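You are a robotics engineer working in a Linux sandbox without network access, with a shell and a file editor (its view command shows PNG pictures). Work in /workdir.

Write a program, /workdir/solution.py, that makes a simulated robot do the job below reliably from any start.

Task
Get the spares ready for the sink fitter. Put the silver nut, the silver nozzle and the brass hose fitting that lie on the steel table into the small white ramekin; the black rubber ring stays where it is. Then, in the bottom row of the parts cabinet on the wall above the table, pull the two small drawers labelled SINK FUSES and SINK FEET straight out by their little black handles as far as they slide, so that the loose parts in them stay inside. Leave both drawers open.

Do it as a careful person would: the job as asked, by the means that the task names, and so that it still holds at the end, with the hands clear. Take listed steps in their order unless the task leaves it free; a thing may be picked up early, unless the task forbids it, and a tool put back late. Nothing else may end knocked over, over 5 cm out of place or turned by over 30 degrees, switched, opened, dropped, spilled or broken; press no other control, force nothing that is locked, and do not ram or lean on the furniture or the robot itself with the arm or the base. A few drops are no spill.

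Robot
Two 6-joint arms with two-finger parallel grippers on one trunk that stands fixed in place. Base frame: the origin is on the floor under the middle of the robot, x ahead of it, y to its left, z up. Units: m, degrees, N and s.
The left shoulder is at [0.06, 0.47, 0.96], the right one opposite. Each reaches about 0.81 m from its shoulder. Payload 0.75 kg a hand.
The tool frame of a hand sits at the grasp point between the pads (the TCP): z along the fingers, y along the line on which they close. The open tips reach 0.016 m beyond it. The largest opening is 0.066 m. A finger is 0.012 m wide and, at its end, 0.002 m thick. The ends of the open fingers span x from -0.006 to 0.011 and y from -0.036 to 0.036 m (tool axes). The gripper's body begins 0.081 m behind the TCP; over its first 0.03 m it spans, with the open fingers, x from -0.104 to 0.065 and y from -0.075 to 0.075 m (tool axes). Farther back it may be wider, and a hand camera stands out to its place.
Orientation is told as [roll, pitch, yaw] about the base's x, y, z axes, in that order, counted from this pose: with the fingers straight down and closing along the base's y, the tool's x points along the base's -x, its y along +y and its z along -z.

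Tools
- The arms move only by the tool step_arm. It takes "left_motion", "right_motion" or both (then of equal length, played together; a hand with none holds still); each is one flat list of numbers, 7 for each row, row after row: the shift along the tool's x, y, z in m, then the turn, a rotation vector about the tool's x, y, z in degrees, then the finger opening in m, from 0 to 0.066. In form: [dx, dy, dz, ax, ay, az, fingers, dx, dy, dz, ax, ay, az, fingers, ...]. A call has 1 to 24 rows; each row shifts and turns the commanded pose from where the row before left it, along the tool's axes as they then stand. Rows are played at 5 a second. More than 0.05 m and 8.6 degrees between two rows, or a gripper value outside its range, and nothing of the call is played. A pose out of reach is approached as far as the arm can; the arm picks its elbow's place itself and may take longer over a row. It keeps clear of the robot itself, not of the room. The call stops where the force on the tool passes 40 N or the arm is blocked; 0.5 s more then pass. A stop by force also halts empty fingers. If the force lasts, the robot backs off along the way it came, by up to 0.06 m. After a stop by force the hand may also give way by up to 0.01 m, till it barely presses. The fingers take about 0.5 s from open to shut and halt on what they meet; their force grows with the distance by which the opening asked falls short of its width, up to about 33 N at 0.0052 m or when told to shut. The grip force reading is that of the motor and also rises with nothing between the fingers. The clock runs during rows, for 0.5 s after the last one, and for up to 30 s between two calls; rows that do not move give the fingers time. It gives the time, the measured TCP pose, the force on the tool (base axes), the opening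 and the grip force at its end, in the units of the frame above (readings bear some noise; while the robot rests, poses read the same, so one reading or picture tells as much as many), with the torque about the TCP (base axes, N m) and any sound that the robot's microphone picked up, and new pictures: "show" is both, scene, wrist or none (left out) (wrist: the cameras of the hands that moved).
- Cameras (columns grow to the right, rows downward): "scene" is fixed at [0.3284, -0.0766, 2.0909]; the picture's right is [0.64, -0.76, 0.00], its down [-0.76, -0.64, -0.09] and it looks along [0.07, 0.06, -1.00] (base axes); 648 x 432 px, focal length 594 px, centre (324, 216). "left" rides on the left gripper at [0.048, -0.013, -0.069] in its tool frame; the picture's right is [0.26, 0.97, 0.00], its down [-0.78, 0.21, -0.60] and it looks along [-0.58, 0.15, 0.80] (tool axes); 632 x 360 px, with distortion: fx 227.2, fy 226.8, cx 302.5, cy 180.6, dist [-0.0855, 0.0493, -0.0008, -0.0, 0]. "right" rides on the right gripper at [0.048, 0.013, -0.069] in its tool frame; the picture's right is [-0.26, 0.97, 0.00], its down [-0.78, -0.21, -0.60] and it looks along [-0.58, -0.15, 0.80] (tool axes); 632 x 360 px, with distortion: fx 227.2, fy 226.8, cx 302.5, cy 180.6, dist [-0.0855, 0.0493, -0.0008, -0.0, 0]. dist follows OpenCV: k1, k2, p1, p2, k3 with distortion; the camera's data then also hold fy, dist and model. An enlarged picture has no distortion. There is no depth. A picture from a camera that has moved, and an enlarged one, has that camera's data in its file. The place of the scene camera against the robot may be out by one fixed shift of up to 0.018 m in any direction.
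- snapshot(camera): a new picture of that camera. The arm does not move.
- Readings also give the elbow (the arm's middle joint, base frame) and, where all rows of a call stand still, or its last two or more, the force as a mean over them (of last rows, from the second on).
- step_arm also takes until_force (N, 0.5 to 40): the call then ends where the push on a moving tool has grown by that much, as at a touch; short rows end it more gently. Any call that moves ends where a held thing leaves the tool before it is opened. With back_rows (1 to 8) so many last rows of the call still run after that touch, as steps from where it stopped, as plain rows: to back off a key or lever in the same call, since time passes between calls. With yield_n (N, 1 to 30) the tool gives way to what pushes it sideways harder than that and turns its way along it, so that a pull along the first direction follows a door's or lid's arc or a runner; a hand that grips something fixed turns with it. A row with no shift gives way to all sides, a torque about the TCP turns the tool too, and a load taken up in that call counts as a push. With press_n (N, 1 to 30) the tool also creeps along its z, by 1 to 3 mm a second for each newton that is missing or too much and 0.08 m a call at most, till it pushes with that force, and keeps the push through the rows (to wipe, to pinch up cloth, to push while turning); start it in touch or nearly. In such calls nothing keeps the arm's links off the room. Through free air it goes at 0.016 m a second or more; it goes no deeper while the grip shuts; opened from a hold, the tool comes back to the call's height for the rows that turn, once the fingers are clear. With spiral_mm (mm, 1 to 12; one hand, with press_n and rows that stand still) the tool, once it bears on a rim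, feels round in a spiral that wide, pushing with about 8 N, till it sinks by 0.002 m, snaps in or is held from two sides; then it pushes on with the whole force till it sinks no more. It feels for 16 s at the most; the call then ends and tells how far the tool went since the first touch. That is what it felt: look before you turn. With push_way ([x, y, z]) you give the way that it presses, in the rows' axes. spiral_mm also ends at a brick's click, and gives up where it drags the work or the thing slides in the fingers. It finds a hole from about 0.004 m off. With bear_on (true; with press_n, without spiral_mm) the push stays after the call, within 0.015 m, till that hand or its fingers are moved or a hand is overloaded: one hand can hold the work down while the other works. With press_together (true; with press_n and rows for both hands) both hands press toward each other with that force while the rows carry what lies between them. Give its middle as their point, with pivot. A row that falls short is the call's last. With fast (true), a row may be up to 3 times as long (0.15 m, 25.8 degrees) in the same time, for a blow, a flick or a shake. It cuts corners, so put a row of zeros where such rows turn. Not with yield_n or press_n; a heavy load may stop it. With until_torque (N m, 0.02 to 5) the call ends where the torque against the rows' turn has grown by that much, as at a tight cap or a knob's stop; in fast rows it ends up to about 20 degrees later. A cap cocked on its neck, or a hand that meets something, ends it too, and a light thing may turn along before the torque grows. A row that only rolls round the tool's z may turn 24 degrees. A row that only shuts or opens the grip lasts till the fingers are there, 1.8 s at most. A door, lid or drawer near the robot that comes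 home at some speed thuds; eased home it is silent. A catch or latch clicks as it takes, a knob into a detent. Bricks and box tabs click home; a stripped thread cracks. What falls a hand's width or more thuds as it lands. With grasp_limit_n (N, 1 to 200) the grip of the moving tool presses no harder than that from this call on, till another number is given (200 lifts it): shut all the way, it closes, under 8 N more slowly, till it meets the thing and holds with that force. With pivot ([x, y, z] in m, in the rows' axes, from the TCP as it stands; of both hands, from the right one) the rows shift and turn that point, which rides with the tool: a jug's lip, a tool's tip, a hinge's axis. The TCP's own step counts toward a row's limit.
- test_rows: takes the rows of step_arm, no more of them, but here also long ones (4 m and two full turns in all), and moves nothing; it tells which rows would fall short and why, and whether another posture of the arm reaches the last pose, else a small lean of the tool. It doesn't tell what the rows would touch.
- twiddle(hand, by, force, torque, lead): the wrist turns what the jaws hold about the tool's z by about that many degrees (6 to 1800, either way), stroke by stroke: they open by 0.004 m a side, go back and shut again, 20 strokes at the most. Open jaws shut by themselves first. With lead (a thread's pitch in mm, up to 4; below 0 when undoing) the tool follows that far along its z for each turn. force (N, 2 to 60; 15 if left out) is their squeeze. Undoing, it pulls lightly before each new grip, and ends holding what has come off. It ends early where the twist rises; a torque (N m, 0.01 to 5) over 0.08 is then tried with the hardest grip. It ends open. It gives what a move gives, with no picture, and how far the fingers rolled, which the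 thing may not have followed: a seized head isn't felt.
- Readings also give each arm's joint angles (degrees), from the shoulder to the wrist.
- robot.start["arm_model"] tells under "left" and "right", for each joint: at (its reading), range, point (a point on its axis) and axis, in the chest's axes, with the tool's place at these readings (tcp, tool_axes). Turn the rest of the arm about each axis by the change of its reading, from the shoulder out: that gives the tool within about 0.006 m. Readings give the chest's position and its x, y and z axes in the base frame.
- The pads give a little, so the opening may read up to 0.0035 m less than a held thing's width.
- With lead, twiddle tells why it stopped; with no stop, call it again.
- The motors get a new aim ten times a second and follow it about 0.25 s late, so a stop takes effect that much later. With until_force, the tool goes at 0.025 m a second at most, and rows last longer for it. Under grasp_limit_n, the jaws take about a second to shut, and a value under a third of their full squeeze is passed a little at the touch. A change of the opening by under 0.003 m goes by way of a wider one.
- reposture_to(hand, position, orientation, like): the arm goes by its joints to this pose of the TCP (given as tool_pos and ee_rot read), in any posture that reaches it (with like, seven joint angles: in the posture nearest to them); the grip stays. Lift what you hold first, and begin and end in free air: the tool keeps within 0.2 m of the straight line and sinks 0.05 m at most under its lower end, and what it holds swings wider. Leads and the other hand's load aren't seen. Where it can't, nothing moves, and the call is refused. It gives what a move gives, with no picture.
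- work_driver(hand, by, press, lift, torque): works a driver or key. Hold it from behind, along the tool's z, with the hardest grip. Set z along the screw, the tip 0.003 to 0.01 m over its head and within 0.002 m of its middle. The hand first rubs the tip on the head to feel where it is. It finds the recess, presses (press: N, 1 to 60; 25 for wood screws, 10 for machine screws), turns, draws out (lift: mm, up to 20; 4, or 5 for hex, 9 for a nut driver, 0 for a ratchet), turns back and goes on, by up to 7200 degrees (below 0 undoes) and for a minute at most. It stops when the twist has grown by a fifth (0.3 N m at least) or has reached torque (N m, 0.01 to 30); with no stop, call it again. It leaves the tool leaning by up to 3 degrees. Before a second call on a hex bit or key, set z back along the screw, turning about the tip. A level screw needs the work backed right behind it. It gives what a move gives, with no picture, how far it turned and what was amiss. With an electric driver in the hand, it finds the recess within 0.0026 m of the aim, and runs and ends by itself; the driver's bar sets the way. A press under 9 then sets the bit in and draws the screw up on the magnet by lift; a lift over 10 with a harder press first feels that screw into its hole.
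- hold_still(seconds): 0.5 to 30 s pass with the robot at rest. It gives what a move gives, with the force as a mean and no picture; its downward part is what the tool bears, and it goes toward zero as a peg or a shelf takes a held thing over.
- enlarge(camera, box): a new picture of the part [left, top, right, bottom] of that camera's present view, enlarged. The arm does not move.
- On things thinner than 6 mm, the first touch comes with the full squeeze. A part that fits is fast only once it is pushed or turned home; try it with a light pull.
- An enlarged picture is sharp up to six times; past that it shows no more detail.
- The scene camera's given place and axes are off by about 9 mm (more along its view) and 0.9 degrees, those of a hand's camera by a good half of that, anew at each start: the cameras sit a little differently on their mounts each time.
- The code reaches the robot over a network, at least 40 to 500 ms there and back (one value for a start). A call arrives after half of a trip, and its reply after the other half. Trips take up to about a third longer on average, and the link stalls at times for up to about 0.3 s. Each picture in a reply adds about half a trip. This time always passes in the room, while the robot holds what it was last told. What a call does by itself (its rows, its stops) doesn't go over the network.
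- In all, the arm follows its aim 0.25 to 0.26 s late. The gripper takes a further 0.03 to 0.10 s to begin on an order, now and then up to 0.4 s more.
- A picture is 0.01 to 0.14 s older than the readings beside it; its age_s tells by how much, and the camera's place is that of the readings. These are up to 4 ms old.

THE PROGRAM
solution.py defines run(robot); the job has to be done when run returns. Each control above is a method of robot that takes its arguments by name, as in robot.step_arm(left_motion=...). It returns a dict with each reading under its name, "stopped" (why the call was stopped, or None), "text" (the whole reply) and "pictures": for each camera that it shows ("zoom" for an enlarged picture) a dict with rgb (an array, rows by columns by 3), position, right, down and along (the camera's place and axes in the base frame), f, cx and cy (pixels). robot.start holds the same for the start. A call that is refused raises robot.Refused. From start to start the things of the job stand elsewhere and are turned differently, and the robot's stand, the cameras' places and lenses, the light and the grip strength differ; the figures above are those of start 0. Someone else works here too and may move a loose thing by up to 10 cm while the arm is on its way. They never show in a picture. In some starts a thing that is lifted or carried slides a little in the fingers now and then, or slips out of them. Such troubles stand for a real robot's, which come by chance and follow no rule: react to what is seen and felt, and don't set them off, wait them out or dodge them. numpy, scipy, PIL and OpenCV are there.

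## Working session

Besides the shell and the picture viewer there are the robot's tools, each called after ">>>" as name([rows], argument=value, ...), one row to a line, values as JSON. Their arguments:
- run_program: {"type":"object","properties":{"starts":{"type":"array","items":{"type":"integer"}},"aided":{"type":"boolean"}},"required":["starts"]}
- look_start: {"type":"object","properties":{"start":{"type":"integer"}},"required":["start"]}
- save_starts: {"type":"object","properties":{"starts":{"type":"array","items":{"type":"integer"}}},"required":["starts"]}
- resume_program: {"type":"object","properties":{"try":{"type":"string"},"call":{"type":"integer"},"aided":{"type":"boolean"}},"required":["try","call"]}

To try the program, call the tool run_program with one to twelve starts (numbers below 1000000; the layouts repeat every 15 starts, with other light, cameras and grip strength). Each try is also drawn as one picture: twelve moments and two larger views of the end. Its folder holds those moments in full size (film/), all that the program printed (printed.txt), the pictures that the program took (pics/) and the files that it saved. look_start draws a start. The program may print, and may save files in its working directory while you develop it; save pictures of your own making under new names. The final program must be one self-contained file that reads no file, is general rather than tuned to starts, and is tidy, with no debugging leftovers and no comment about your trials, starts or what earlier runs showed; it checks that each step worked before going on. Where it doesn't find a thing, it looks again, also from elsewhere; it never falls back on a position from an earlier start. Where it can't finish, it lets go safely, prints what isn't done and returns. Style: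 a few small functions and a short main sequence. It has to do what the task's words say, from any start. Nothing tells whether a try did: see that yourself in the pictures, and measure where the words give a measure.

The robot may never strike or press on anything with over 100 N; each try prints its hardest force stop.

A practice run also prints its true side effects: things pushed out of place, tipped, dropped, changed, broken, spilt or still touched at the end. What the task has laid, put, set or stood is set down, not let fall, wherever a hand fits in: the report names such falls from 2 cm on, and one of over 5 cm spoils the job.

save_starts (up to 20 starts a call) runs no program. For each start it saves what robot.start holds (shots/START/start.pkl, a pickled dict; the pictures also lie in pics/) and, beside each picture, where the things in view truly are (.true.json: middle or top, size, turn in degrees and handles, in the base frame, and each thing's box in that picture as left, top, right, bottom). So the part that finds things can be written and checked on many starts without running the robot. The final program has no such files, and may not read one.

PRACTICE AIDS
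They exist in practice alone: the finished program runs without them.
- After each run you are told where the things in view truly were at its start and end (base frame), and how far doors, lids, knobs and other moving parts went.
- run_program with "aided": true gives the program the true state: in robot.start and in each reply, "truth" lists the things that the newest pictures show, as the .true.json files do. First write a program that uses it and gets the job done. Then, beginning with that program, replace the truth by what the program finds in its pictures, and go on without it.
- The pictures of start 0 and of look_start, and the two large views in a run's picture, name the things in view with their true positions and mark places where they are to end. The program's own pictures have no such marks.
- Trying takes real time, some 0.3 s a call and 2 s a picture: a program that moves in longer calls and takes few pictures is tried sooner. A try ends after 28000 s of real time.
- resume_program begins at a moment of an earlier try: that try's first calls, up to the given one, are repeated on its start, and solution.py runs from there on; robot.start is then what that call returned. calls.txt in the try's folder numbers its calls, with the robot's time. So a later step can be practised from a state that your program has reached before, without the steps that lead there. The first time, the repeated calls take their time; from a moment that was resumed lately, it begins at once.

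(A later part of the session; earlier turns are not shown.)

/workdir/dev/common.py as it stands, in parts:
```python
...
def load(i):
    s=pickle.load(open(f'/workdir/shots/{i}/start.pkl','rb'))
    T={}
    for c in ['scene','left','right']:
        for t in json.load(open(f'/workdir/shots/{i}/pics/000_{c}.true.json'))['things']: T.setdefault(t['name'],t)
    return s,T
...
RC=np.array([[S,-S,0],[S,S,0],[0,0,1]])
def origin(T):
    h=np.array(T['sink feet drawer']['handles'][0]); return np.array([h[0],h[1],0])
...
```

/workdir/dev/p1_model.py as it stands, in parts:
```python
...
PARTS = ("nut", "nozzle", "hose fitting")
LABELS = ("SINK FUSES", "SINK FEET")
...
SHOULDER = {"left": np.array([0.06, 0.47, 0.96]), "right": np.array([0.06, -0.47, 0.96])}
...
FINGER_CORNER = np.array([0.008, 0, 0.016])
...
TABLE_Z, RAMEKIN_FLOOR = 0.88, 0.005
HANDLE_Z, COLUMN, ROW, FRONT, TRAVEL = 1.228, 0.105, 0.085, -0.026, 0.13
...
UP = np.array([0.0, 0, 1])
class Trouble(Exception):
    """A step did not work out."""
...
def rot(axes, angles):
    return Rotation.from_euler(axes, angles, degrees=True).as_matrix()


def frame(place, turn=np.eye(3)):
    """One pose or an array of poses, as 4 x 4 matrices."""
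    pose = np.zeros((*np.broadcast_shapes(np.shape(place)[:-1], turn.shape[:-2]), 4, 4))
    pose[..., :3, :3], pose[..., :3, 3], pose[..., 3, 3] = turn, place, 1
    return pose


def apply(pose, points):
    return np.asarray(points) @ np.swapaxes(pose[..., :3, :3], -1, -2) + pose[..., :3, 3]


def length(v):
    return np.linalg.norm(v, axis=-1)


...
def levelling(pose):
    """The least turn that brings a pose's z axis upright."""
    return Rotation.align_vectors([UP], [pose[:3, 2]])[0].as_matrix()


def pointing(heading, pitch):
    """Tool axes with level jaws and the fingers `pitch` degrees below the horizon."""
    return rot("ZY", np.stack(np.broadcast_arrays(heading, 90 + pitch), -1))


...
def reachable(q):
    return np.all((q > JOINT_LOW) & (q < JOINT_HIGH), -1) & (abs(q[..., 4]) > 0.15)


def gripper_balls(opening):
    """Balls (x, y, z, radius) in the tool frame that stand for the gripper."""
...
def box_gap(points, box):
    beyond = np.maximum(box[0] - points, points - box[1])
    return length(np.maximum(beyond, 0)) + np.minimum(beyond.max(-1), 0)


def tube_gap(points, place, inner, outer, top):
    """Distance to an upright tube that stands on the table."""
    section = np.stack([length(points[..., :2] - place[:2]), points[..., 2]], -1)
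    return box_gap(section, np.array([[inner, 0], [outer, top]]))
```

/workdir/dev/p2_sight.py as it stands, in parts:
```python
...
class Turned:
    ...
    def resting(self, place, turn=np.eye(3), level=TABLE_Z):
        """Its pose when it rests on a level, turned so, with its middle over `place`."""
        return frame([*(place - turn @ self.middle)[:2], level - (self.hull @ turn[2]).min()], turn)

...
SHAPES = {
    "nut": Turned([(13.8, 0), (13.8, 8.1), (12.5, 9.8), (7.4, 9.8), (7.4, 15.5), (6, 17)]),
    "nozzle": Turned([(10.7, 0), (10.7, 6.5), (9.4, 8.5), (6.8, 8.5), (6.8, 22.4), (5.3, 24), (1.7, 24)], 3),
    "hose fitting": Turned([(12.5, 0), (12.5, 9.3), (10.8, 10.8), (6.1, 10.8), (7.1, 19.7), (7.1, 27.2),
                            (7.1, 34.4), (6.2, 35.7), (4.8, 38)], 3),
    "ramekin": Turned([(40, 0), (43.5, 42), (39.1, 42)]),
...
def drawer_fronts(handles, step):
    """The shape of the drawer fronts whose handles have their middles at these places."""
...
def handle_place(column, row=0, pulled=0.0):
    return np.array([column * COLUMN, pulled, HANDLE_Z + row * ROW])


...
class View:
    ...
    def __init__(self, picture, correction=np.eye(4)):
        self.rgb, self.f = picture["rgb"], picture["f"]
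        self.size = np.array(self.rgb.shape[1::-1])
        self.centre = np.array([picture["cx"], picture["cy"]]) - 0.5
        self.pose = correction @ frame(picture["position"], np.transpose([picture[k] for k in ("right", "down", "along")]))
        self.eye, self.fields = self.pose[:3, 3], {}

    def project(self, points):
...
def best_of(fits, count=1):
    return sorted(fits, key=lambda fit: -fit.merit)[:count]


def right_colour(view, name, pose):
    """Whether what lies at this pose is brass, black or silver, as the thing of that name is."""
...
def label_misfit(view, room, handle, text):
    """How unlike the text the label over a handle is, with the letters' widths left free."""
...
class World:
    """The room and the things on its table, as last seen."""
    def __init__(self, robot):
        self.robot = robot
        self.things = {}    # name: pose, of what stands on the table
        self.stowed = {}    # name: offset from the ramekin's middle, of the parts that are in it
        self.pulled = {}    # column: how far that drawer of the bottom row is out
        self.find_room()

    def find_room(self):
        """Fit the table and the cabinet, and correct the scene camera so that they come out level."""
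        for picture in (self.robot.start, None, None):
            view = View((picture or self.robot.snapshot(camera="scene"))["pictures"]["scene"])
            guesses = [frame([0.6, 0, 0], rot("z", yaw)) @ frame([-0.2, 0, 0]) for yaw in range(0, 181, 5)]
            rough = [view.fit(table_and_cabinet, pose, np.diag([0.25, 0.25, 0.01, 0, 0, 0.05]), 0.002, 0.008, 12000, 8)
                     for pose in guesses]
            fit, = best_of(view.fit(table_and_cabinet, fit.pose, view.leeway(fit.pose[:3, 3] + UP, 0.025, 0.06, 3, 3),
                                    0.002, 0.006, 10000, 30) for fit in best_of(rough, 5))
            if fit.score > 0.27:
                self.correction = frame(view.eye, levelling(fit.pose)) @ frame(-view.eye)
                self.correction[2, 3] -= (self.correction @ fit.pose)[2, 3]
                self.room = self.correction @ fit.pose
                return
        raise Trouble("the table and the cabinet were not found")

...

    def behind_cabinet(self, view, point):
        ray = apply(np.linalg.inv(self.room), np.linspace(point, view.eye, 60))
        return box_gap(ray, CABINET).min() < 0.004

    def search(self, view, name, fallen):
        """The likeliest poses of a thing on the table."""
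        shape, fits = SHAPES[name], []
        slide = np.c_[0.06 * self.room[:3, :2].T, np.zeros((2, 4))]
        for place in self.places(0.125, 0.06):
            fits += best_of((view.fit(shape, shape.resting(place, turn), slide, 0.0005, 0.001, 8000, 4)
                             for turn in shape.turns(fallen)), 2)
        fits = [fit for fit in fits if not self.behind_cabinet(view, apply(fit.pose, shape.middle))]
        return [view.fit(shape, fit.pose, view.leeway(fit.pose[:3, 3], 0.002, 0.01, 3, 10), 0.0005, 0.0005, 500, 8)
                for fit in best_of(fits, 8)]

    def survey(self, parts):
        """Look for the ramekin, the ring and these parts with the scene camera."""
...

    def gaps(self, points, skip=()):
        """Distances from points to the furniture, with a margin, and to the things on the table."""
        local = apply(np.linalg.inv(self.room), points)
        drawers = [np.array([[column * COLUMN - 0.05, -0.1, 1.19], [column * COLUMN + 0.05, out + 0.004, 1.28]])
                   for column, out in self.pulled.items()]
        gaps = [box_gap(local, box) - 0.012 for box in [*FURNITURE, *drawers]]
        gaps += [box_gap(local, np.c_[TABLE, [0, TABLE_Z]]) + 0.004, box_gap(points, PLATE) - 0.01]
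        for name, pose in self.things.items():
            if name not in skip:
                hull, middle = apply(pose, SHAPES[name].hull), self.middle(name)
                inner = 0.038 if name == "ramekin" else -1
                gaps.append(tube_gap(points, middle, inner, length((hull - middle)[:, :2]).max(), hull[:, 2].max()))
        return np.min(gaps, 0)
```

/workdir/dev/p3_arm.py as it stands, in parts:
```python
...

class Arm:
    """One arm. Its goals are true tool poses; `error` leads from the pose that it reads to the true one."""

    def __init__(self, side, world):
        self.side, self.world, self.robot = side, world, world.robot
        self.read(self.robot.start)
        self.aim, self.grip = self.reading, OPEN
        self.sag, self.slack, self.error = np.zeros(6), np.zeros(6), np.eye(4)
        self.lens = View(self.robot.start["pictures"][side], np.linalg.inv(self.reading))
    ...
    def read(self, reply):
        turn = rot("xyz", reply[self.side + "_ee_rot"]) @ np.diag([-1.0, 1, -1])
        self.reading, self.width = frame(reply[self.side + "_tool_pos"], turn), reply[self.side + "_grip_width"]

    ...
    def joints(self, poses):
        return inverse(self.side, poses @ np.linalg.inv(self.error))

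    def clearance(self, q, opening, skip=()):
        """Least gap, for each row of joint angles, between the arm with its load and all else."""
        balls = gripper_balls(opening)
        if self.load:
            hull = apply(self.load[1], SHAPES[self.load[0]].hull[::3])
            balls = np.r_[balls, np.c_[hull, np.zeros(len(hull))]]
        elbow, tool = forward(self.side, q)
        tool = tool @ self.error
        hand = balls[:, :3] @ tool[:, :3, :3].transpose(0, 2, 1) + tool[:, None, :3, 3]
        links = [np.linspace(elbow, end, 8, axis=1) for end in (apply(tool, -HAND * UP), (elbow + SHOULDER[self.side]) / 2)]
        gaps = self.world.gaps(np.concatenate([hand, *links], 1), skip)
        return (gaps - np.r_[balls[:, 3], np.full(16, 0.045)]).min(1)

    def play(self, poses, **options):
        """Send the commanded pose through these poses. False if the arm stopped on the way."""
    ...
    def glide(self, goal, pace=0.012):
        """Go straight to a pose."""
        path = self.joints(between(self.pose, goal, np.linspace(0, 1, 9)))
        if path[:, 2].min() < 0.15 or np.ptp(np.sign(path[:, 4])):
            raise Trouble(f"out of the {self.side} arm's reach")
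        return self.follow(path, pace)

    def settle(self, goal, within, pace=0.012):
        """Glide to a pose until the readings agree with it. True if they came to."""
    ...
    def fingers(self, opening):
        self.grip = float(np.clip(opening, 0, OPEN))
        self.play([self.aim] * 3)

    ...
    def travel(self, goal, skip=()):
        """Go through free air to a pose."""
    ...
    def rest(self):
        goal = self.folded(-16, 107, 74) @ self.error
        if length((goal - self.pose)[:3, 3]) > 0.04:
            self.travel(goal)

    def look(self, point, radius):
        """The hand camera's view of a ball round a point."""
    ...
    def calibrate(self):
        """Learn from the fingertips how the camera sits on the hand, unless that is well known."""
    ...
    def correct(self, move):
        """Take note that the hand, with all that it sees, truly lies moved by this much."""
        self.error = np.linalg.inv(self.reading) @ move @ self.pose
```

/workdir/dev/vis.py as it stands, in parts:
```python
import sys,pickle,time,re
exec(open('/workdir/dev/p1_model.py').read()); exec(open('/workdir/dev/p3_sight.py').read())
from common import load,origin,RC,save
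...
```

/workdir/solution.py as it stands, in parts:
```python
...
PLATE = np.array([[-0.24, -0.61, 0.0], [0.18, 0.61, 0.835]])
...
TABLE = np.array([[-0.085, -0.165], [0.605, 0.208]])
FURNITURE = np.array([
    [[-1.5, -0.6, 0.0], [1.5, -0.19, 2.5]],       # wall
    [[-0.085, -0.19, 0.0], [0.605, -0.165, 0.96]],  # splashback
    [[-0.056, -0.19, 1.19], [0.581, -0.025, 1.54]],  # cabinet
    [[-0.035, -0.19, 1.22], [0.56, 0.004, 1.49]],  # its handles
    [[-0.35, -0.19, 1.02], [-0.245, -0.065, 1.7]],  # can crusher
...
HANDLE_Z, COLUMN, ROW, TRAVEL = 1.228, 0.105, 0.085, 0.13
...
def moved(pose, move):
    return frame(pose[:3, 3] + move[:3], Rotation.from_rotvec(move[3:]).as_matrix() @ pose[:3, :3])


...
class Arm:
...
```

```bash
cd /workdir/dev; sed -i 's/p3_sight.py/p2_sight.py/' vis.py
cat > p4_job.py <<'EOF'


# ---------------------------------------------------------------- the parts

GRIP_HEIGHT = {"nut": 0.011, "nozzle": 0.014, "hose fitting": 0.027}
JAWS = 0.046
FIRST_LOOK = frame([0.02, 0, -0.13])
RIM = TABLE_Z + SHAPES["ramekin"].height


def upright(pose):
    return pose[2, 2] > 0.9


def sight(arm, name, guesses, reach, tilt):
    """The best fit of a thing in the hand camera's view, within reach of one of the guessed poses, or None."""
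    shape, grain = SHAPES[name], 0.0006 if name == "ramekin" else 0.0003
    place = apply(guesses[0], shape.middle)
    view = arm.look(place, shape.height + reach)
    leeway = view.leeway(place, reach, reach, tilt, 10)
    fits = [view.fit(shape, pose, leeway, grain, 4 * grain, int(1.5e6 * reach / len(guesses) ** 0.5)) for pose in guesses]
    fits = [view.fit(shape, fit.pose, view.leeway(fit.pose[:3, 3], 0.003, 0.008, 5, 10), grain, grain) for fit in best_of(fits, 6)]
    fits = [fit for fit in fits if fit.score > 0.35 and right_colour(view, name, fit.pose)]
    return best_of(fits)[0] if fits else None


def take_bearing(arm, name, fit):
    """Put what a fit shows down to the hand's error; only a thing far from its place has itself been moved."""
    shape = SHAPES[name]
    seen, known = apply(fit.pose, shape.middle), arm.world.middle(name)
    level = levelling(fit.pose) if upright(fit.pose) else np.eye(3)
    pose = shape.resting(known if length((seen - known)[:2]) < 0.04 else seen, level @ fit.pose[:3, :3])
    arm.correct(frame(apply(pose, shape.middle), level) @ frame(-seen))
    arm.world.things[name] = pose


def find_again(arm, name, reach=0.05):
    """Look for a thing about its last known place, however it may lie now. True if it's there."""
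    shape, place = SHAPES[name], arm.world.middle(name)
    fit = sight(arm, name, [shape.resting(place, turn) for turn in shape.turns(False)], reach, 10)
    if name in PARTS and (not fit or fit.score < 0.45 or not upright(arm.world.things[name])):
        fallen = sight(arm, name, [shape.resting(place, turn) for turn in shape.turns(True)], reach, 10)
        fit = max(filter(None, [fit, fallen]), key=lambda fit: fit.merit, default=None)
    if fit:
        take_bearing(arm, name, fit)
    else:
        del arm.world.things[name]
    return bool(fit)


def close_in(arm, name, goal, within):
    """Go to a pose beside a thing, and see there how far off the hand truly is."""
    arm.settle(goal, within)
    fit = sight(arm, name, [arm.world.things[name]], 0.012, 4)
    if not fit:
        raise Trouble(f"lost sight of the {name}")
    take_bearing(arm, name, fit)
    return length((goal - arm.pose)[:3, 3]) < within + 0.0005


def hand_turns(arm, place):
    """The ways in which a hand might point at a place."""
    x, y, _ = place - SHOULDER[arm.side]
    headings, pitches = np.meshgrid(np.degrees(np.arctan2(y, x)) + np.arange(-60, 61, 10), np.arange(25, 90, 5))
    return pointing(headings.ravel(), pitches.ravel())


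def ease(arm, poses, opening, skip=()):
    """How well an arm can take each pose: with room about it, a bent elbow and an untwisted wrist."""
    q = arm.joints(poses)
    value, able = np.full(len(q), -np.inf), reachable(q) & (q[:, 4] > 0.2)
    if able.any():
        q, gap = q[able], arm.clearance(q[able], opening, skip)
        value[able] = np.where(gap > 0.001, 150 * np.minimum(gap, 0.005) + 3 * np.minimum(q[:, 2], 0.6) - 0.3 * abs(q[:, 3]), -np.inf)
    return value


def ramekin_pitch(arm):
    """The steepest pitch at which an arm reaches well into the ramekin, or None."""
    place = arm.world.middle("ramekin") + 0.02 * UP
    turns = hand_turns(arm, place)
    value = ease(arm, frame(place, turns), 0.02, skip=arm.world.things) - 0.5 * turns[:, 2, 2]
    return np.arcsin(-turns[value.argmax(), 2, 2]) if value.max() > -np.inf else None


def plan_grip(arm, name, pose):
    """The worth of an arm's best grip on a part that lies so, and the tool's pose for it."""
    place = apply(pose, SHAPES[name].middle)
    turns = hand_turns(arm, place)
    corner = [*place[:2], TABLE_Z + (GRIP_HEIGHT[name] if upright(pose) else 0.003)]
    grips = frame(corner + 0.002 * np.cross(turns[:, :, 1], UP), turns) @ frame(-FINGER_CORNER)
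    ways = [grips, grips @ frame(-0.03 * UP), grips @ FIRST_LOOK, frame(0.04 * UP) @ grips]
    value = np.min([ease(arm, way, JAWS, [name]) for way in ways], 0)
    value -= abs(np.arcsin(-turns[:, 2, 2]) - np.clip(ramekin_pitch(arm) or 1, 0.75, 1.2))
    if not upright(pose):
        along = abs(turns[:, :, 1] @ pose[:3, 2])
        value -= 4 * np.minimum(along, np.arccos(along) + 0.3)
    return value.max(), grips[value.argmax()]


def pick_up(arm, name):
    world, shape = arm.world, SHAPES[name]
    arm.fingers(JAWS)
    arm.travel(plan_grip(arm, name, world.things[name])[1] @ FIRST_LOOK)
    arm.calibrate()
    if not find_again(arm, name):
        raise Trouble(f"the {name} is no longer where it was")
    worth, grip = plan_grip(arm, name, world.things[name])
    if worth == -np.inf:
        raise Trouble(f"the {arm.side} arm has no grip on the {name}")
    arm.travel(grip @ frame(-0.06 * UP))
    for back, within in ((0.06, 0.006), (0.025, 0.003)):
        close_in(arm, name, grip @ frame(-back * UP), within)
    any(close_in(arm, name, grip, 0.0015) for _ in range(3))
    held = np.linalg.inv(arm.pose) @ world.things[name]
    arm.fingers(0)
    if arm.width < 0.007:
        raise Trouble(f"the fingers missed the {name}")
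    arm.load = name, frame([0, -apply(held, shape.middle)[1], 0]) @ held
    del world.things[name]
    arm.glide(frame(0.04 * UP) @ arm.pose)


def holding_over(arm, places, turns, level):
    """Tool poses that hold the load's middle over these places, with its lowest point on a level."""
    name, held = arm.load
    places = places - turns @ apply(held, SHAPES[name].middle)
    places[..., 2] = level - (turns[..., 2, :] @ apply(held, SHAPES[name].hull).T).min(-1)
    return frame(places, turns).reshape(-1, 4, 4)


def plan_release(arm):
    """The tool pose that brings the load nearest to the ramekin's floor, clear of the wall and the other parts."""
    name, held = arm.load
    middle = arm.world.middle("ramekin")
    slots = np.mgrid[-0.02:0.021:0.005, -0.02:0.021:0.005, 0:1].reshape(3, -1).T
    turns = hand_turns(arm, middle)
    poses = holding_over(arm, middle + slots[length(slots) < 0.034 - SHAPES[name].radius, None], turns, TABLE_Z + RAMEKIN_FLOOR)
    poses = poses[reachable(arm.joints(frame((RIM - TABLE_Z + 0.01) * UP) @ poses))]
    tilt, best = np.arccos(np.clip(poses[:, 2, :3] @ held[:3, 2], -1, 1)), (-np.inf, None)
    for fall in np.arange(0, 0.036, 0.003) if len(poses) else ():
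        raised = frame(fall * UP) @ poses
        value = ease(arm, raised, arm.width + 0.006) - 90 * fall - (tilt if upright(arm.pose @ held) else 0)
        best = max(best, (value.max(), raised[value.argmax()]), key=lambda plan: plan[0])
    if best[1] is None:
        raise Trouble(f"the {arm.side} arm can't reach into the ramekin")
    return best[1]


def over_rim(arm, pose, gap):
    """A tool pose raised till the load hangs so far over the ramekin's rim."""
    lowest = apply(pose @ arm.load[1], SHAPES[arm.load[0]].hull)[:, 2].min()
    return frame((RIM + gap - lowest) * UP) @ pose


def let_go(arm, rise):
    """Open the fingers a little and lift them clear. Gives the pose that the part had."""
    arm.fingers(0)
    (name, held), arm.load = arm.load, None
    arm.fingers(arm.width + 0.009)
    pose = arm.pose @ held
    arm.glide(frame(rise * UP) @ arm.pose, 0.008)
    return pose


def put_in_ramekin(arm):
    world, (name, _) = arm.world, arm.load
    goal = plan_release(arm)
    arm.travel(frame(0.04 * np.cross(UP, goal[:3, 1])) @ over_rim(arm, goal, 0.025))
    if not find_again(arm, "ramekin"):
        raise Trouble("the ramekin is no longer where it was")
    fit = sight(arm, name, [arm.pose @ arm.load[1]], 0.008, 15)
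    if fit:
        arm.load = name, np.linalg.inv(arm.pose) @ fit.pose
    goal = plan_release(arm)
    close_in(arm, "ramekin", over_rim(arm, goal, 0.012), 0.003)
    close_in(arm, "ramekin", over_rim(arm, goal, -0.005), 0.002)
    if not arm.settle(goal, 0.002, 0.008) and length((goal - arm.pose)[:3, 3]) > 0.012:
        raise Trouble(f"the {name} doesn't go into the ramekin")
    pose = let_go(arm, 0.06)
    pose = SHAPES[name].resting(apply(pose, SHAPES[name].middle), pose[:3, :3], TABLE_Z + RAMEKIN_FLOOR)
    world.stowed[name] = frame(-world.middle("ramekin")) @ pose
    arm.glide(arm.pose @ frame([0.01, 0, -0.04]))
    sight(arm, name, [pose], 0.012, 10)


def put_on_table(arm, taker=None):
    """Set the load down on a free place: the nearest, or else one where the other arm can take it up."""
    world, (name, held) = arm.world, arm.load
    shape, best = SHAPES[name], (-np.inf, None)
    lie = (arm.pose @ held)[:3, :3]
    for place in world.places(0.03, 0.05):
        if world.gaps(place[None] + 0.04 * UP)[0] < 0.035:
            continue
        turns = rot("z", np.arange(-90, 91, 10)) @ arm.pose[:3, :3]
        poses = holding_over(arm, place, turns, TABLE_Z)
        value = np.minimum(ease(arm, poses, JAWS), ease(arm, frame(0.04 * UP) @ poses, JAWS))
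        value -= 2 * length(place - arm.pose[:3, 3])
        if taker and value.max() > -np.inf:
            value += plan_grip(taker, name, shape.resting(place, lie))[0]
        best = max(best, (value.max(), poses[value.argmax()]), key=lambda plan: plan[0])
    goal = best[1]
    if goal is None:
        raise Trouble(f"no place for the {name}")
    arm.travel(frame(0.04 * UP) @ goal)
    arm.settle(frame(-0.002 * UP) @ goal, 0.004, 0.008)
    pose = let_go(arm, 0.05)
    world.things[name] = shape.resting(apply(pose, shape.middle), pose[:3, :3])


def scout(arms, name):
    """Look for a thing with the hand cameras, first where the scene camera can't see. True if it turns up."""
    world, shape = arms[0].world, SHAPES[name]
    for place in sorted(world.places(0.1, 0.05), key=lambda place: not world.behind_cabinet(place)):
        plans = [(*plan_grip(arm, PARTS[-1], shape.resting(place)), arm) for arm in arms]
        worth, grip, arm = max(plans, key=lambda plan: plan[0])
        if worth > -np.inf:
            for other in arms:
                if other is not arm:
                    other.rest()
            arm.travel(grip @ FIRST_LOOK)
            arm.calibrate()
            world.things[name] = shape.resting(place)
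            if find_again(arm, name, 0.06):
                return True
    return False


def fetch(arms, name):
    """Take a part to the ramekin or, if no arm reaches both, to where the other arm can fetch it."""
    world = arms[0].world
    for thing in ("ramekin", name):
        if thing not in world.things and not scout(arms, thing):
            raise Trouble(f"the {thing} is nowhere to be seen")
    worth = {arm: plan_grip(arm, name, world.things[name])[0] + 2 * (ramekin_pitch(arm) or -10) for arm in arms}
    arm, other = sorted(arms, key=worth.get, reverse=True)
    if worth[arm] == -np.inf:
        raise Trouble(f"the {name} is out of reach")
    other.rest()
    pick_up(arm, name)
    if ramekin_pitch(arm):
        put_in_ramekin(arm)
    else:
        put_on_table(arm, other)


def stand_clear(arms):
    """Set down whatever is held, and bring both arms to rest."""
    for arm in arms:
        if arm.load:
            arm.glide(frame(0.04 * UP) @ arm.pose)
            put_on_table(arm)
        elif arm.grip < JAWS and arm.width < 0.007:
            arm.fingers(JAWS)
        arm.rest()


def stow_parts(arms):
    world, tries = arms[0].world, dict.fromkeys(PARTS, 5)
    while True:
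        stand_clear(arms)
        world.survey([name for name in PARTS if name not in world.stowed])
        name = next((name for name in PARTS if name not in world.stowed and tries[name]), None)
        if not name:
            return
        tries[name] -= 1
        try:
            fetch(arms, name)
        except Trouble as trouble:
            print(trouble)


# ---------------------------------------------------------------- the drawers

def handle_grip(world, column, back=0.0, out=0.0):
    """The tool's pose for a handle, from below and from the right; or that pose drawn back and out from the wall."""
    place = handle_place(column, 0, world.pulled.get(column, 0) + out)
    return world.room @ frame(place, rot("XZX", [-25, 35, 90])) @ frame([-0.003, 0, -0.006 - back])


def sight_cabinet(arm, column, reach, tilt):
    """Learn where the hand truly is from the shut drawers about a column. Gives the view, so corrected."""
    world = arm.world
    cells = [(near, row) for near in range(6) for row in (0, 1) if abs(near - column) < 2 and near not in world.pulled]
    shape, handle = drawer_fronts([handle_place(*cell) for cell in cells], 0.003), apply(world.room, handle_place(column))
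    view = arm.look(handle, 0.3)
    fit = view.fit(shape, world.room, view.leeway(handle, reach, reach, tilt, tilt), 0.0006, 0.004, int(2.5e6 * reach))
    fit = view.fit(shape, fit.pose, view.leeway(handle, 0.004, 0.006, 2, 2), 0.0006, 0.001)
    if fit.score < 0.28:
        raise Trouble("the drawer fronts were not made out")
    move = world.room @ np.linalg.inv(fit.pose)
    arm.correct(move)
    view.place(move @ view.pose)
    return view


def face_drawer(arm, column):
    arm.travel(handle_grip(arm.world, column, 0.06, 0.05))
    return sight_cabinet(arm, column, 0.04, 9)


def read_labels(arm):
    """Go along the bottom row till the wanted labels are found. Gives their columns."""
    columns = {}
    for column in range(6):
        view = face_drawer(arm, column)
        misfit, label = min((label_misfit(view, arm.world.room, handle_place(column), label), label) for label in LABELS)
        if misfit < 0.33:
            columns[label] = column
        if len(columns) == len(LABELS):
            break
    return columns


def measure_drawer(arm, column):
    """See how far a drawer is out."""
    world = arm.world
    view = sight_cabinet(arm, column, 0.015, 3)
    slide = np.diag([0.002, 0.01, 0.002, 0, 0, 0]) @ np.kron(np.eye(2), world.room[:3, :3].T)
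    fit, = best_of(view.fit(drawer_fronts([handle_place(column)], 0.001), world.room @ frame([0, out, 0]), slide, 0.0006, 0.002)
                   for out in np.arange(0, 0.15, 0.015))
    world.pulled[column] = (np.linalg.inv(world.room) @ fit.pose)[1, 3]


def pull_drawer(arm, column):
    world = arm.world
    arm.fingers(0.032)
    face_drawer(arm, column)
    for back, out, within in ((0.03, 0.01, 0.004), (0, 0, 0.003)):
        arm.settle(handle_grip(world, column, back, out), within)
        sight_cabinet(arm, column, 0.012, 3)
    arm.settle(handle_grip(world, column), 0.002)
    arm.fingers(0)
    if arm.width > 0.003:
        start = arm.pose
        arm.glide(frame((TRAVEL - world.pulled.get(column, 0) - 0.008) * world.room[:3, 1]) @ start, 0.006)
        for _ in range(6):
            before = arm.pose
            arm.play([frame(step * world.room[:3, 1]) @ arm.aim for step in np.arange(1, 5) * 0.002])
            if (arm.pose - before)[:3, 3] @ world.room[:3, 1] < 0.002:
                break
        world.pulled[column] = world.pulled.get(column, 0) + (arm.pose - start)[:3, 3] @ world.room[:3, 1]
        arm.play([frame(-0.008 * world.room[:3, 1]) @ arm.aim])
    arm.fingers(0.032)
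    arm.glide(arm.pose @ frame(-0.05 * UP))
    measure_drawer(arm, column)


def open_drawers(arm, opened):
    """Pull the drawers from left to right, since the hand comes from the right."""
    columns = read_labels(arm)
    for label in sorted(columns, key=columns.get, reverse=True):
        for _ in range(3):
            try:
                pull_drawer(arm, columns[label])
            except Trouble as trouble:
                print(trouble)
                continue
            if arm.world.pulled[columns[label]] > TRAVEL - 0.006:
                opened.append(label)
                break


def run(robot):
    opened, stowed = [], {}
    try:
        world = World(robot)
        arms, stowed = [Arm(side, world) for side in ("right", "left")], world.stowed
        stow_parts(arms)
        open_drawers(arms[0], opened)
        stand_clear(arms)
    except (Trouble, robot.Refused) as trouble:
        print(trouble)
    undone = [f"the {name} is not in the ramekin" for name in PARTS if name not in stowed]
    undone += [f"{label} is not fully open" for label in LABELS if label not in opened]
    print("Not done: " + "; ".join(undone) if undone else "All done.")
EOF
python3 - <<'EOF'
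import re
s=open('/workdir/dev/p2_sight.py').read()
s=s.replace('''        self.pose = correction @ frame(picture["position"], np.transpose([picture[k] for k in ("right", "down", "along")]))
        self.eye, self.fields = self.pose[:3, 3], {}
''','''        self.place(correction @ frame(picture["position"], np.transpose([picture[k] for k in ("right", "down", "along")])))
        self.fields = {}

    def place(self, pose):
        self.pose, self.eye = pose, pose[:3, 3]
''')
s=s.replace('''                self.room = self.correction @ fit.pose
''','''                self.room, self.eye = self.correction @ fit.pose, apply(self.correction, view.eye)
''')
s=s.replace('''    def behind_cabinet(self, view, point):
        ray = apply(np.linalg.inv(self.room), np.linspace(point, view.eye, 60))''','''    def behind_cabinet(self, point):
        ray = apply(np.linalg.inv(self.room), np.linspace(point, self.eye, 60))''')
s=s.replace("self.behind_cabinet(view, apply","self.behind_cabinet(apply")
s=s.replace('''        for name, pose in self.things.items():
            if name not in skip:
                hull, middle = apply(pose, SHAPES[name].hull), self.middle(name)
''','''        things = {name: frame(self.middle("ramekin")) @ pose for name, pose in self.stowed.items() if "ramekin" in self.things}
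        for name, pose in {**things, **self.things}.items():
            if name not in skip:
                hull, middle = apply(pose, SHAPES[name].hull), apply(pose, SHAPES[name].middle)
''')
s=s.replace("# name: offset from the ramekin's middle, of the parts that are in it","# name: pose from the ramekin's middle, of the parts that are in it")
open('/workdir/dev/p2_sight.py','w').write(s)
EOF
cat > t_plan.py <<'EOF'
import sys,time
for f in ('p1_model','p2_sight','p3_arm','p4_job'): exec(open(f'/workdir/dev/{f}.py').read())
from common import load,origin,RC
NAMES={'nut':'wash arm nut','nozzle':'rinse nozzle','hose fitting':'hose tail','ramekin':'ramekin'}
class R: pass
def mk(i):
    s,T=load(i); r=R(); r.start=s
    w=World.__new__(World); w.robot=r; w.things={}; w.stowed={}; w.pulled={}; w.room=frame(origin(T),RC); w.eye=s['pictures']['scene']['position']
    for k,n in NAMES.items():
        if n in T: w.things[k]=SHAPES[k].resting(np.array(T[n]['centre']))
    return w,[Arm(x,w) for x in ('right','left')]
def desc(arm,P):
    q=np.degrees(arm.joints(P)); h=np.degrees(np.arctan2(P[1,2],P[0,2]))
    return f"pitch {np.degrees(np.arcsin(-P[2,2])):.0f} dh {h-q[0]:.0f} bend {q[2]:.0f} q4 {q[3]:.0f} q5 {q[4]:.0f}"
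if __name__=='__main__':
  for i in map(int,sys.argv[1:]):
    w,arms=mk(i)
    if 'ramekin' not in w.things: print(i,'no ramekin'); continue
    print('== layout',i,{a.side:(round(length((w.middle('ramekin')-SHOULDER[a.side])[:2]),3),ramekin_pitch(a) and round(np.degrees(ramekin_pitch(a)))) for a in arms}, 'hidden',[k for k in w.things if w.behind_cabinet(w.middle(k))])
    for name in PARTS:
        if name not in w.things: print('  no',name); continue
        t=time.time()
        plans={a:plan_grip(a,name,w.things[name]) for a in arms}
        worth={a:plans[a][0]+2*(ramekin_pitch(a) or -10) for a in arms}
        arm=max(arms,key=worth.get); g=plans[arm][1]
        line=f"  {name:12s} {arm.side:5s} worth {plans[arm][0]:.2f} {desc(arm,g)} gap {arm.clearance(arm.joints(g)[None],JAWS,[name])[0]*1000:.0f}"
        if not ramekin_pitch(arm):
            print(line,'RELAY'); arm=[a for a in arms if a is not arm][0]; continue
        arm.load=name,np.linalg.inv(g)@w.things.pop(name); arm.width={'nut':.0148,'nozzle':.0136,'hose fitting':.013}[name]
        try:
            P=plan_release(arm); pose=P@arm.load[1]; low=apply(pose,SHAPES[name].hull)[:,2].min()-TABLE_Z-RAMEKIN_FLOOR
            line+=f" | {desc(arm,P)} fall {low*1000:.0f} gap {arm.clearance(arm.joints(P)[None],arm.width+.006)[0]*1000:.1f} slot {np.round((apply(pose,SHAPES[name].middle)-w.middle('ramekin'))[:2]*1000)}"
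            w.stowed[name]=frame(-w.middle('ramekin'))@SHAPES[name].resting(apply(pose,SHAPES[name].middle),pose[:3,:3],TABLE_Z+RAMEKIN_FLOOR)
        except Trouble as e: line+=' '+str(e)
        arm.load=None
        print(line,f"{time.time()-t:.1f}s",flush=True)
EOF
export OMP_NUM_THREADS=1 OPENBLAS_NUM_THREADS=1; timeout 550 python3 t_plan.py 0 1 2 3
```

```text
== layout 0 {'right': (np.float64(0.768), 25), 'left': (np.float64(0.678), 55)} hidden []
  nut          left  worth 2.55 pitch 55 dh 0 bend 46 q4 -0 q5 43 gap 15 | pitch 50 dh -0 bend 36 q4 -0 q5 43 fall 3 gap 4.4 slot [ 15. -10.] 10.5s
  nozzle       left  worth 2.55 pitch 55 dh -0 bend 78 q4 -0 q5 30 gap 18 | pitch 55 dh -0 bend 40 q4 -0 q5 47 fall 3 gap 1.1 slot [-5.  5.] 13.3s
  hose fitting right worth 2.44 pitch 55 dh -12 bend 74 q4 -13 q5 34 gap 31 RELAY
== layout 1 {'right': (np.float64(0.707), 45), 'left': (np.float64(0.617), 70)} hidden []
  nut          left  worth 2.53 pitch 70 dh -0 bend 52 q4 -0 q5 58 gap 15 | pitch 70 dh -0 bend 40 q4 -0 q5 64 fall 0 gap 6.0 slot [0. 0.] 19.4s
  nozzle       right worth 2.43 pitch 50 dh 0 bend 103 q4 0 q5 14 gap 18 | pitch 40 dh -12 bend 34 q4 -17 q5 34 fall 6 gap 1.6 slot [20. 10.] 8.5s
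  hose fitting right worth 2.40 pitch 45 dh 0 bend 80 q4 0 q5 18 gap 29 | pitch 35 dh 1 bend 60 q4 3 q5 15 fall 6 gap 2.0 slot [ -5. -20.] 8.6s
== layout 2 {'right': (np.float64(0.705), 45), 'left': (np.float64(0.835), None)} hidden []
  nut          right worth 2.46 pitch 50 dh -0 bend 104 q4 -0 q5 13 gap 15 | pitch 45 dh 0 bend 33 q4 0 q5 38 fall 9 gap 4.4 slot [10.  5.] 7.5s
  nozzle       right worth 2.51 pitch 45 dh -0 bend 82 q4 -0 q5 15 gap 18 | pitch 50 dh 1 bend 35 q4 1 q5 45 fall 15 gap 4.6 slot [ -5. -10.] 9.5s
  hose fitting right worth 2.42 pitch 50 dh -0 bend 91 q4 -0 q5 20 gap 24 RELAY
== layout 3 {'right': (np.float64(0.809), None), 'left': (np.float64(0.601), 75)} hidden []
  nut          left  worth 2.53 pitch 70 dh -0 bend 64 q4 -0 q5 53 gap 15 | pitch 70 dh -0 bend 47 q4 -0 q5 61 fall 0 gap 6.0 slot [0. 0.] 23.9s
  nozzle       left  worth 2.49 pitch 70 dh 0 bend 40 q4 0 q5 64 gap 18 | pitch 55 dh -12 bend 60 q4 -11 q5 39 fall -0 gap 1.5 slot [ 20. -10.] 30.1s
  hose fitting left  worth 2.31 pitch 55 dh -0 bend 47 q4 -0 q5 44 gap 31 | pitch 75 dh -10 bend 42 q4 -3 q5 71 fall 0 gap 1.2 slot [-20.  -0.] 28.4s
```

```bash
cd /workdir/dev; python3 - <<'EOF'
s=open('p2_sight.py').read()
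a=s.index('    def gaps(self, points, skip=()):')
s=s[:a]+'''    def tubes(self, skip=()):
        """The things on the table and in the ramekin as upright tubes: middle, inner and outer radius, top."""
        things = {name: frame(self.middle("ramekin")) @ pose for name, pose in self.stowed.items() if "ramekin" in self.things}
        for name, pose in {**things, **self.things}.items():
            if name not in skip:
                hull, middle = apply(pose, SHAPES[name].hull), apply(pose, SHAPES[name].middle)
                yield middle, 0.038 if name == "ramekin" else -1, length((hull - middle)[:, :2]).max(), hull[:, 2].max()

    def gaps(self, points, skip=()):
        """Distances from points to the furniture, less a margin, and to the things on the table."""
        local = apply(np.linalg.inv(self.room), points)
        drawers = [np.array([[column * COLUMN - 0.05, -0.1, 1.19], [column * COLUMN + 0.05, out + 0.004, 1.28]])
                   for column, out in self.pulled.items()]
        gaps = [box_gap(local, box) - 0.012 for box in [*FURNITURE, *drawers]]
        gaps += [box_gap(local, np.c_[TABLE, [0, TABLE_Z]]) + 0.004, box_gap(points, PLATE) - 0.01]
        return np.min(gaps + [tube_gap(points, *tube) for tube in self.tubes(skip)], 0)
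'''
open('p2_sight.py','w').write(s)

s=open('p3_arm.py').read()
s=s.replace('''        balls = gripper_balls(opening)
        if self.load:
            hull = apply(self.load[1], SHAPES[self.load[0]].hull[::3])
            balls = np.r_[balls, np.c_[hull, np.zeros(len(hull))]]
        elbow, tool''','''        balls = hand_balls(opening, self.load)
        elbow, tool''')
s=s.replace('''class Arm:''','''def hand_balls(opening, load):
    if not load:
        return gripper_balls(opening)
    hull = apply(load[1], SHAPES[load[0]].hull[::3])
    return np.r_[gripper_balls(opening), np.c_[hull, np.zeros(len(hull))]]


class Arm:''')
open('p3_arm.py','w').write(s)

s=open('p4_job.py').read()
a=s.index('def ramekin_pitch(arm):'); b=s.index('def plan_grip(')
s=s[:a]+'''def ramekin_pitch(arm):
    """The steepest pitch at which an arm reaches into the ramekin with ease."""
    place = arm.world.middle("ramekin")
    turns = hand_turns(arm, place)
    value = ease(arm, frame(place, turns), 0.02, skip=SHAPES) - 0.5 * turns[:, 2, 2]
    return np.arcsin(-turns[value.argmax(), 2, 2])


'''+s[b:]
s=s.replace("np.clip(ramekin_pitch(arm) or 1, 0.75, 1.2))","np.clip(ramekin_pitch(arm), 0.75, 1.2))")
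a=s.index('def holding_over('); b=s.index('def over_rim(')
s=s[:a]+'''def holding_over(load, places, turns, level):
    """Tool poses that hold a load's middle over these places, with its lowest point on a level."""
    name, held = load
    places = places - turns @ apply(held, SHAPES[name].middle)
    places[..., 2] = level - (turns[..., 2, :] @ apply(held, SHAPES[name].hull).T).min(-1)
    return frame(places, turns).reshape(-1, 4, 4)


def plan_release(arm, load, width):
    """The worth and the pose of the hold that brings a load lowest in the ramekin, leaving room for the rest."""
    (name, held), middle = load, arm.world.middle("ramekin")
    slots = np.mgrid[-0.024:0.025:0.004, -0.024:0.025:0.004, 0:1].reshape(3, -1).T
    slots = slots[length(slots) < 0.034 - SHAPES[name].radius, None]
    poses = holding_over(load, middle + slots, hand_turns(arm, middle), TABLE_Z + RAMEKIN_FLOOR)
    balls = hand_balls(width + 0.006, load)
    points, margins = balls[:, :3] @ poses[:, :3, :3].transpose(0, 2, 1) + poses[:, None, :3, 3], balls[:, 3] + 0.002
    falls = np.zeros(len(poses))
    for place, inner, outer, top in arm.world.tubes():
        out = length(points[..., :2] - place[:2])
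        over = (out > inner - margins) & (out < outer + margins)
        falls = np.maximum(falls, (over * (top + margins - points[..., 2])).max(1))
    poses = frame(falls[:, None] * UP) @ poses
    tilts = np.arccos(np.clip(poses[:, 2, :3] @ held[:3, 2], -1, 1))
    value = np.minimum(ease(arm, poses, width, SHAPES), ease(arm, frame(0.05 * UP) @ poses, width, SHAPES))
    value += 15 * (apply(poses, held[:3, 3]) - middle)[:, 0] - 90 * falls - tilts ** 2
    return value.max(), poses[value.argmax()]


'''+s[b:]
s=s.replace("poses = holding_over(arm, place,","poses = holding_over(arm.load, place,")
open('p4_job.py','w').write(s)

s=open('t_plan.py').read()
a=s.index("        t=time.time()")
s=s[:a]+'''        t=time.time(); W={'nut':.0148,'nozzle':.0136,'hose fitting':.013}[name]; pose0=w.things[name]
        plans={a:plan_grip(a,name,pose0) for a in arms}; del w.things[name]
        rel={a:plan_release(a,(name,np.linalg.inv(plans[a][1])@pose0),W) for a in arms}
        worth={a:plans[a][0]+max(rel[a][0],-1) for a in arms}
        arm=max(arms,key=worth.get); g=plans[arm][1]
        line=f"  {name[:6]:6s} {[ (round(float(plans[a][0]),1),round(float(rel[a][0]),1)) for a in arms]} {arm.side:5s} {desc(arm,g)}"
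        arm.load=name,np.linalg.inv(g)@pose0
        P=rel[arm][1]; pose=P@arm.load[1]; low=apply(pose,SHAPES[name].hull)[:,2].min()-TABLE_Z-RAMEKIN_FLOOR
        if rel[arm][0]>-1:
            line+=f" | {desc(arm,P)} fall {low*1000:.0f} slot {np.round((apply(pose,SHAPES[name].middle)-w.middle('ramekin'))[:2]*1000)}"
            w.stowed[name]=frame(-w.middle('ramekin'))@SHAPES[name].resting(apply(pose,SHAPES[name].middle),pose[:3,:3],TABLE_Z+RAMEKIN_FLOOR)
        else: line+=' RELAY'
        arm.load=None
        print(line,f"{time.time()-t:.1f}s",flush=True)
'''
s=s.replace("{a.side:(round(length((w.middle('ramekin')-SHOULDER[a.side])[:2]),3),ramekin_pitch(a) and round(np.degrees(ramekin_pitch(a)))) for a in arms}","{a.side:(round(float(length((w.middle('ramekin')-SHOULDER[a.side])[:2])),3),round(np.degrees(ramekin_pitch(a)))) for a in arms}")
open('t_plan.py','w').write(s)
EOF
export OMP_NUM_THREADS=1 OPENBLAS_NUM_THREADS=1; (timeout 550 python3 t_plan.py 0 1 2 3 4 5 6 7 > /tmp/a.txt 2>&1 &  timeout 550 python3 t_plan.py 8 9 10 11 12 13 14 > /tmp/b.txt 2>&1; wait); cat /tmp/a.txt /tmp/b.txt
```

```text
== layout 0 {'right': (0.768, 30), 'left': (0.678, 55)} hidden []
  nut    [(2.4, 0.6), (2.5, 2.5)] left  pitch 55 dh 0 bend 46 q4 -0 q5 43 | pitch 45 dh 0 bend 44 q4 0 q5 33 fall 3 slot [ 16. -12.] 2.9s
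  nozzle [(-inf, 0.6), (2.5, 1.7)] left  pitch 55 dh -0 bend 78 q4 -0 q5 30 | pitch 55 dh 0 bend 40 q4 0 q5 47 fall 7 slot [-8.  4.] 3.1s
  hose f [(2.5, 1.2), (1.9, 2.2)] left  pitch 35 dh -0 bend 34 q4 0 q5 25 | pitch 50 dh -14 bend 41 q4 -13 q5 44 fall 3 slot [12. 16.] 2.8s
== layout 1 {'right': (0.707, 45), 'left': (0.617, 70)} hidden []
  nut    [(2.5, 1.9), (2.5, 2.8)] left  pitch 70 dh -0 bend 52 q4 -0 q5 58 | pitch 60 dh -0 bend 48 q4 -0 q5 49 fall 0 slot [ 16. -12.] 5.2s
  nozzle [(2.5, 2.1), (1.0, 2.1)] right pitch 50 dh 0 bend 103 q4 0 q5 14 | pitch 35 dh 0 bend 42 q4 0 q5 22 fall 7 slot [16. 16.] 6.0s
  hose f [(2.4, 2.2), (1.0, 2.3)] right pitch 45 dh 0 bend 80 q4 0 q5 18 | pitch 45 dh -13 bend 39 q4 -15 q5 38 fall 0 slot [-8.  0.] 5.1s
== layout 2 {'right': (0.705, 45), 'left': (0.835, 25)} hidden []
  nut    [(2.5, 2.0), (2.5, -inf)] right pitch 50 dh -0 bend 104 q4 -0 q5 13 | pitch 40 dh -0 bend 38 q4 -0 q5 30 fall 7 slot [16. 12.] 2.0s
  nozzle [(2.5, 1.4), (2.5, -inf)] right pitch 45 dh -0 bend 82 q4 -0 q5 15 | pitch 40 dh 0 bend 48 q4 1 q5 26 fall 12 slot [ 0. -4.] 2.4s
  hose f [(2.5, 1.2), (-inf, -inf)] right pitch 50 dh -0 bend 91 q4 -0 q5 20 | pitch 30 dh -2 bend 53 q4 -7 q5 12 fall 15 slot [ 4. 20.] 2.1s
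== layout 3 {'right': (0.809, 25), 'left': (0.601, 75)} hidden []
  nut    [(2.5, -inf), (2.5, 2.8)] left  pitch 70 dh -0 bend 64 q4 -0 q5 53 | pitch 65 dh -0 bend 48 q4 -0 q5 55 fall -0 slot [16. -8.] 4.2s
  nozzle [(2.4, -inf), (2.5, 2.4)] left  pitch 70 dh 0 bend 40 q4 0 q5 64 | pitch 65 dh 0 bend 58 q4 0 q5 51 fall 0 slot [-8.  4.] 5.5s
  hose f [(2.5, -inf), (2.3, 2.0)] left  pitch 55 dh -0 bend 47 q4 -0 q5 44 | pitch 40 dh 11 bend 82 q4 34 q5 15 fall 6 slot [12. 16.] 4.9s
== layout 4 {'right': (0.727, 40), 'left': (0.651, 65)} hidden []
  nut    [(2.4, 1.6), (2.5, 2.8)] left  pitch 60 dh 0 bend 42 q4 0 q5 51 | pitch 55 dh -0 bend 42 q4 -0 q5 46 fall -0 slot [16. -8.] 4.1s
  nozzle [(2.5, 1.7), (2.1, 2.1)] right pitch 45 dh -0 bend 71 q4 -0 q5 20 | pitch 30 dh 0 bend 38 q4 0 q5 17 fall 11 slot [16. 16.] 4.7s
  hose f [(2.2, 2.1), (-inf, 2.3)] right pitch 40 dh -0 bend 34 q4 -0 q5 32 | pitch 40 dh -1 bend 41 q4 -1 q5 29 fall 3 slot [-12.  -4.] 3.6s
== layout 5 {'right': (0.757, 30), 'left': (0.728, 40)} hidden []
  nut    [(2.3, 0.8), (2.5, 1.6)] left  pitch 45 dh 0 bend 68 q4 -0 q5 21 | pitch 30 dh -0 bend 39 q4 -0 q5 17 fall 13 slot [ 16. -12.] 1.8s
  nozzle [(2.5, 1.0), (2.5, 1.3)] left  pitch 40 dh -0 bend 38 q4 -0 q5 29 | pitch 30 dh -1 bend 45 q4 -4 q5 14 fall 16 slot [12.  4.] 2.1s
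  hose f [(2.5, 1.7), (2.5, 2.0)] left  pitch 45 dh -0 bend 58 q4 -0 q5 27 | pitch 40 dh 0 bend 45 q4 0 q5 28 fall 4 slot [-16.  12.] 1.9s
== layout 6 {'right': (0.753, 30), 'left': (0.734, 35)} hidden []
  nut    [(2.4, 0.9), (2.5, 1.4)] left  pitch 45 dh 0 bend 47 q4 0 q5 31 | pitch 30 dh -0 bend 39 q4 -0 q5 17 fall 14 slot [12. -8.] 1.9s
  nozzle [(2.4, 1.1), (2.5, 1.2)] left  pitch 45 dh 0 bend 62 q4 -0 q5 24 | pitch 35 dh -1 bend 39 q4 -2 q5 24 fall 15 slot [8. 8.] 2.1s
  hose f [(2.5, 1.7), (2.5, 1.7)] left  pitch 45 dh -0 bend 53 q4 -0 q5 29 | pitch 40 dh 1 bend 41 q4 1 q5 30 fall 6 slot [-20.   4.] 1.9s
== layout 7 {'right': (0.861, 25), 'left': (0.693, 50)} hidden []
  nut    [(2.5, -inf), (2.5, 2.2)] left  pitch 50 dh 0 bend 71 q4 0 q5 26 | pitch 40 dh -0 bend 45 q4 -0 q5 27 fall 7 slot [16. -8.] 2.1s
  nozzle [(2.5, -inf), (2.5, 1.5)] left  pitch 50 dh 0 bend 60 q4 -0 q5 31 | pitch 40 dh -1 bend 51 q4 -2 q5 25 fall 13 slot [8. 8.] 2.5s
  hose f [(2.4, -inf), (-inf, 2.1)] right pitch 40 dh -0 bend 38 q4 -0 q5 30 RELAY 2.2s
== layout 8 {'right': (0.666, 60), 'left': (0.735, 35)} hidden []
  nut    [(2.4, 2.8), (-inf, 1.2)] right pitch 50 dh -0 bend 81 q4 -0 q5 22 | pitch 50 dh 0 bend 42 q4 0 q5 40 fall 0 slot [16. 12.] 3.7s
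  nozzle [(2.4, 2.1), (2.5, 1.6)] right pitch 55 dh 0 bend 39 q4 0 q5 47 | pitch 55 dh 0 bend 45 q4 0 q5 45 fall 4 slot [-4. -4.] 4.1s
  hose f [(2.5, 2.5), (2.5, 2.6)] left  pitch 45 dh -0 bend 61 q4 -0 q5 26 | pitch 30 dh -0 bend 36 q4 -1 q5 19 fall 0 slot [ 16. -12.] 3.5s
== layout 9 {'right': (0.796, 25), 'left': (0.706, 45)} hidden []
  nut    [(2.5, -0.3), (2.5, 1.9)] left  pitch 45 dh -0 bend 48 q4 0 q5 30 | pitch 40 dh 0 bend 37 q4 0 q5 30 fall 8 slot [ 16. -12.] 1.9s
  nozzle [(2.5, -0.1), (2.4, 1.5)] left  pitch 40 dh -0 bend 37 q4 -0 q5 29 | pitch 40 dh -1 bend 41 q4 -2 q5 29 fall 14 slot [16.  4.] 2.3s
  hose f [(2.5, 0.9), (-inf, 2.4)] right pitch 45 dh 0 bend 54 q4 0 q5 29 | pitch 25 dh -0 bend 27 q4 -2 q5 17 fall 7 slot [-16.  -8.] 2.0s
== layout 10 {'right': (0.763, 30), 'left': (0.61, 75)} hidden []
  nut    [(2.5, 0.7), (2.5, 2.8)] left  pitch 70 dh 0 bend 53 q4 0 q5 58 | pitch 60 dh 0 bend 51 q4 0 q5 48 fall -0 slot [ 16. -12.] 4.5s
  nozzle [(2.4, 0.8), (2.3, 2.4)] left  pitch 55 dh 0 bend 39 q4 0 q5 47 | pitch 65 dh 0 bend 55 q4 0 q5 52 fall 0 slot [-8.  4.] 5.4s
  hose f [(2.5, 1.7), (2.3, 2.6)] left  pitch 55 dh 0 bend 40 q4 0 q5 48 | pitch 50 dh 47 bend 59 q4 37 q5 51 fall 0 slot [12. 16.] 4.7s
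== layout 11 {'right': (0.735, 35), 'left': (0.791, 25)} hidden []
  nut    [(2.4, 1.4), (2.2, -0.2)] right pitch 50 dh -0 bend 103 q4 -0 q5 13 | pitch 30 dh 0 bend 39 q4 0 q5 17 fall 13 slot [12.  8.] 1.4s
  nozzle [(2.5, 1.1), (2.5, 0.1)] right pitch 45 dh 0 bend 62 q4 -0 q5 24 | pitch 35 dh 1 bend 41 q4 3 q5 23 fall 16 slot [  4. -12.] 1.6s
  hose f [(2.5, 1.6), (2.5, 0.3)] right pitch 45 dh 0 bend 54 q4 -0 q5 29 | pitch 35 dh -2 bend 46 q4 -4 q5 21 fall 7 slot [-20.   4.] 1.6s
== layout 12 {'right': (0.669, 55), 'left': (0.6, 75)} hidden []
  nut    [(2.5, 2.7), (-inf, 2.6)] right pitch 60 dh 0 bend 99 q4 0 q5 28 | pitch 50 dh 0 bend 42 q4 0 q5 40 fall 0 slot [12. 12.] 6.2s
  nozzle [(2.5, 1.8), (2.2, 2.8)] left  pitch 50 dh -0 bend 40 q4 -0 q5 40 | pitch 55 dh 0 bend 61 q4 0 q5 37 fall 0 slot [ 16. -16.] 7.7s
  hose f [(2.3, 2.4), (-inf, 2.2)] right pitch 40 dh 0 bend 63 q4 0 q5 18 | pitch 45 dh -0 bend 60 q4 -0 q5 27 fall 0 slot [-8. -8.] 6.3s
== layout 13 {'right': (0.742, 30), 'left': (0.8, 25)} hidden []
  nut    [(2.3, 1.3), (2.5, -0.5)] right pitch 55 dh -0 bend 107 q4 -0 q5 19 | pitch 30 dh 0 bend 38 q4 0 q5 18 fall 13 slot [8. 4.] 1.4s
  nozzle [(2.5, 1.0), (2.5, -0.3)] right pitch 45 dh 0 bend 62 q4 0 q5 24 | pitch 25 dh -1 bend 38 q4 -5 q5 12 fall 17 slot [ 8. 20.] 1.6s
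  hose f [(2.5, 1.7), (-inf, -inf)] right pitch 40 dh -0 bend 77 q4 -0 q5 12 | pitch 40 dh 0 bend 38 q4 0 q5 31 fall 5 slot [-16. -12.] 1.3s
== layout 14 {'right': (0.699, 50), 'left': (0.679, 55)} hidden []
  nut    [(2.5, 2.2), (2.1, 2.4)] right pitch 50 dh 0 bend 106 q4 0 q5 12 | pitch 40 dh 0 bend 41 q4 0 q5 29 fall 7 slot [16. 12.] 3.5s
  nozzle [(2.5, 1.5), (1.9, 2.5)] left  pitch 35 dh 13 bend 37 q4 25 q5 26 | pitch 45 dh -12 bend 40 q4 -15 q5 36 fall 1 slot [ 16. -16.] 4.1s
  hose f [(2.5, 2.4), (2.5, 2.4)] right pitch 50 dh 0 bend 107 q4 0 q5 15 | pitch 45 dh -0 bend 47 q4 -0 q5 33 fall 0 slot [-8. -4.] 3.7s
```

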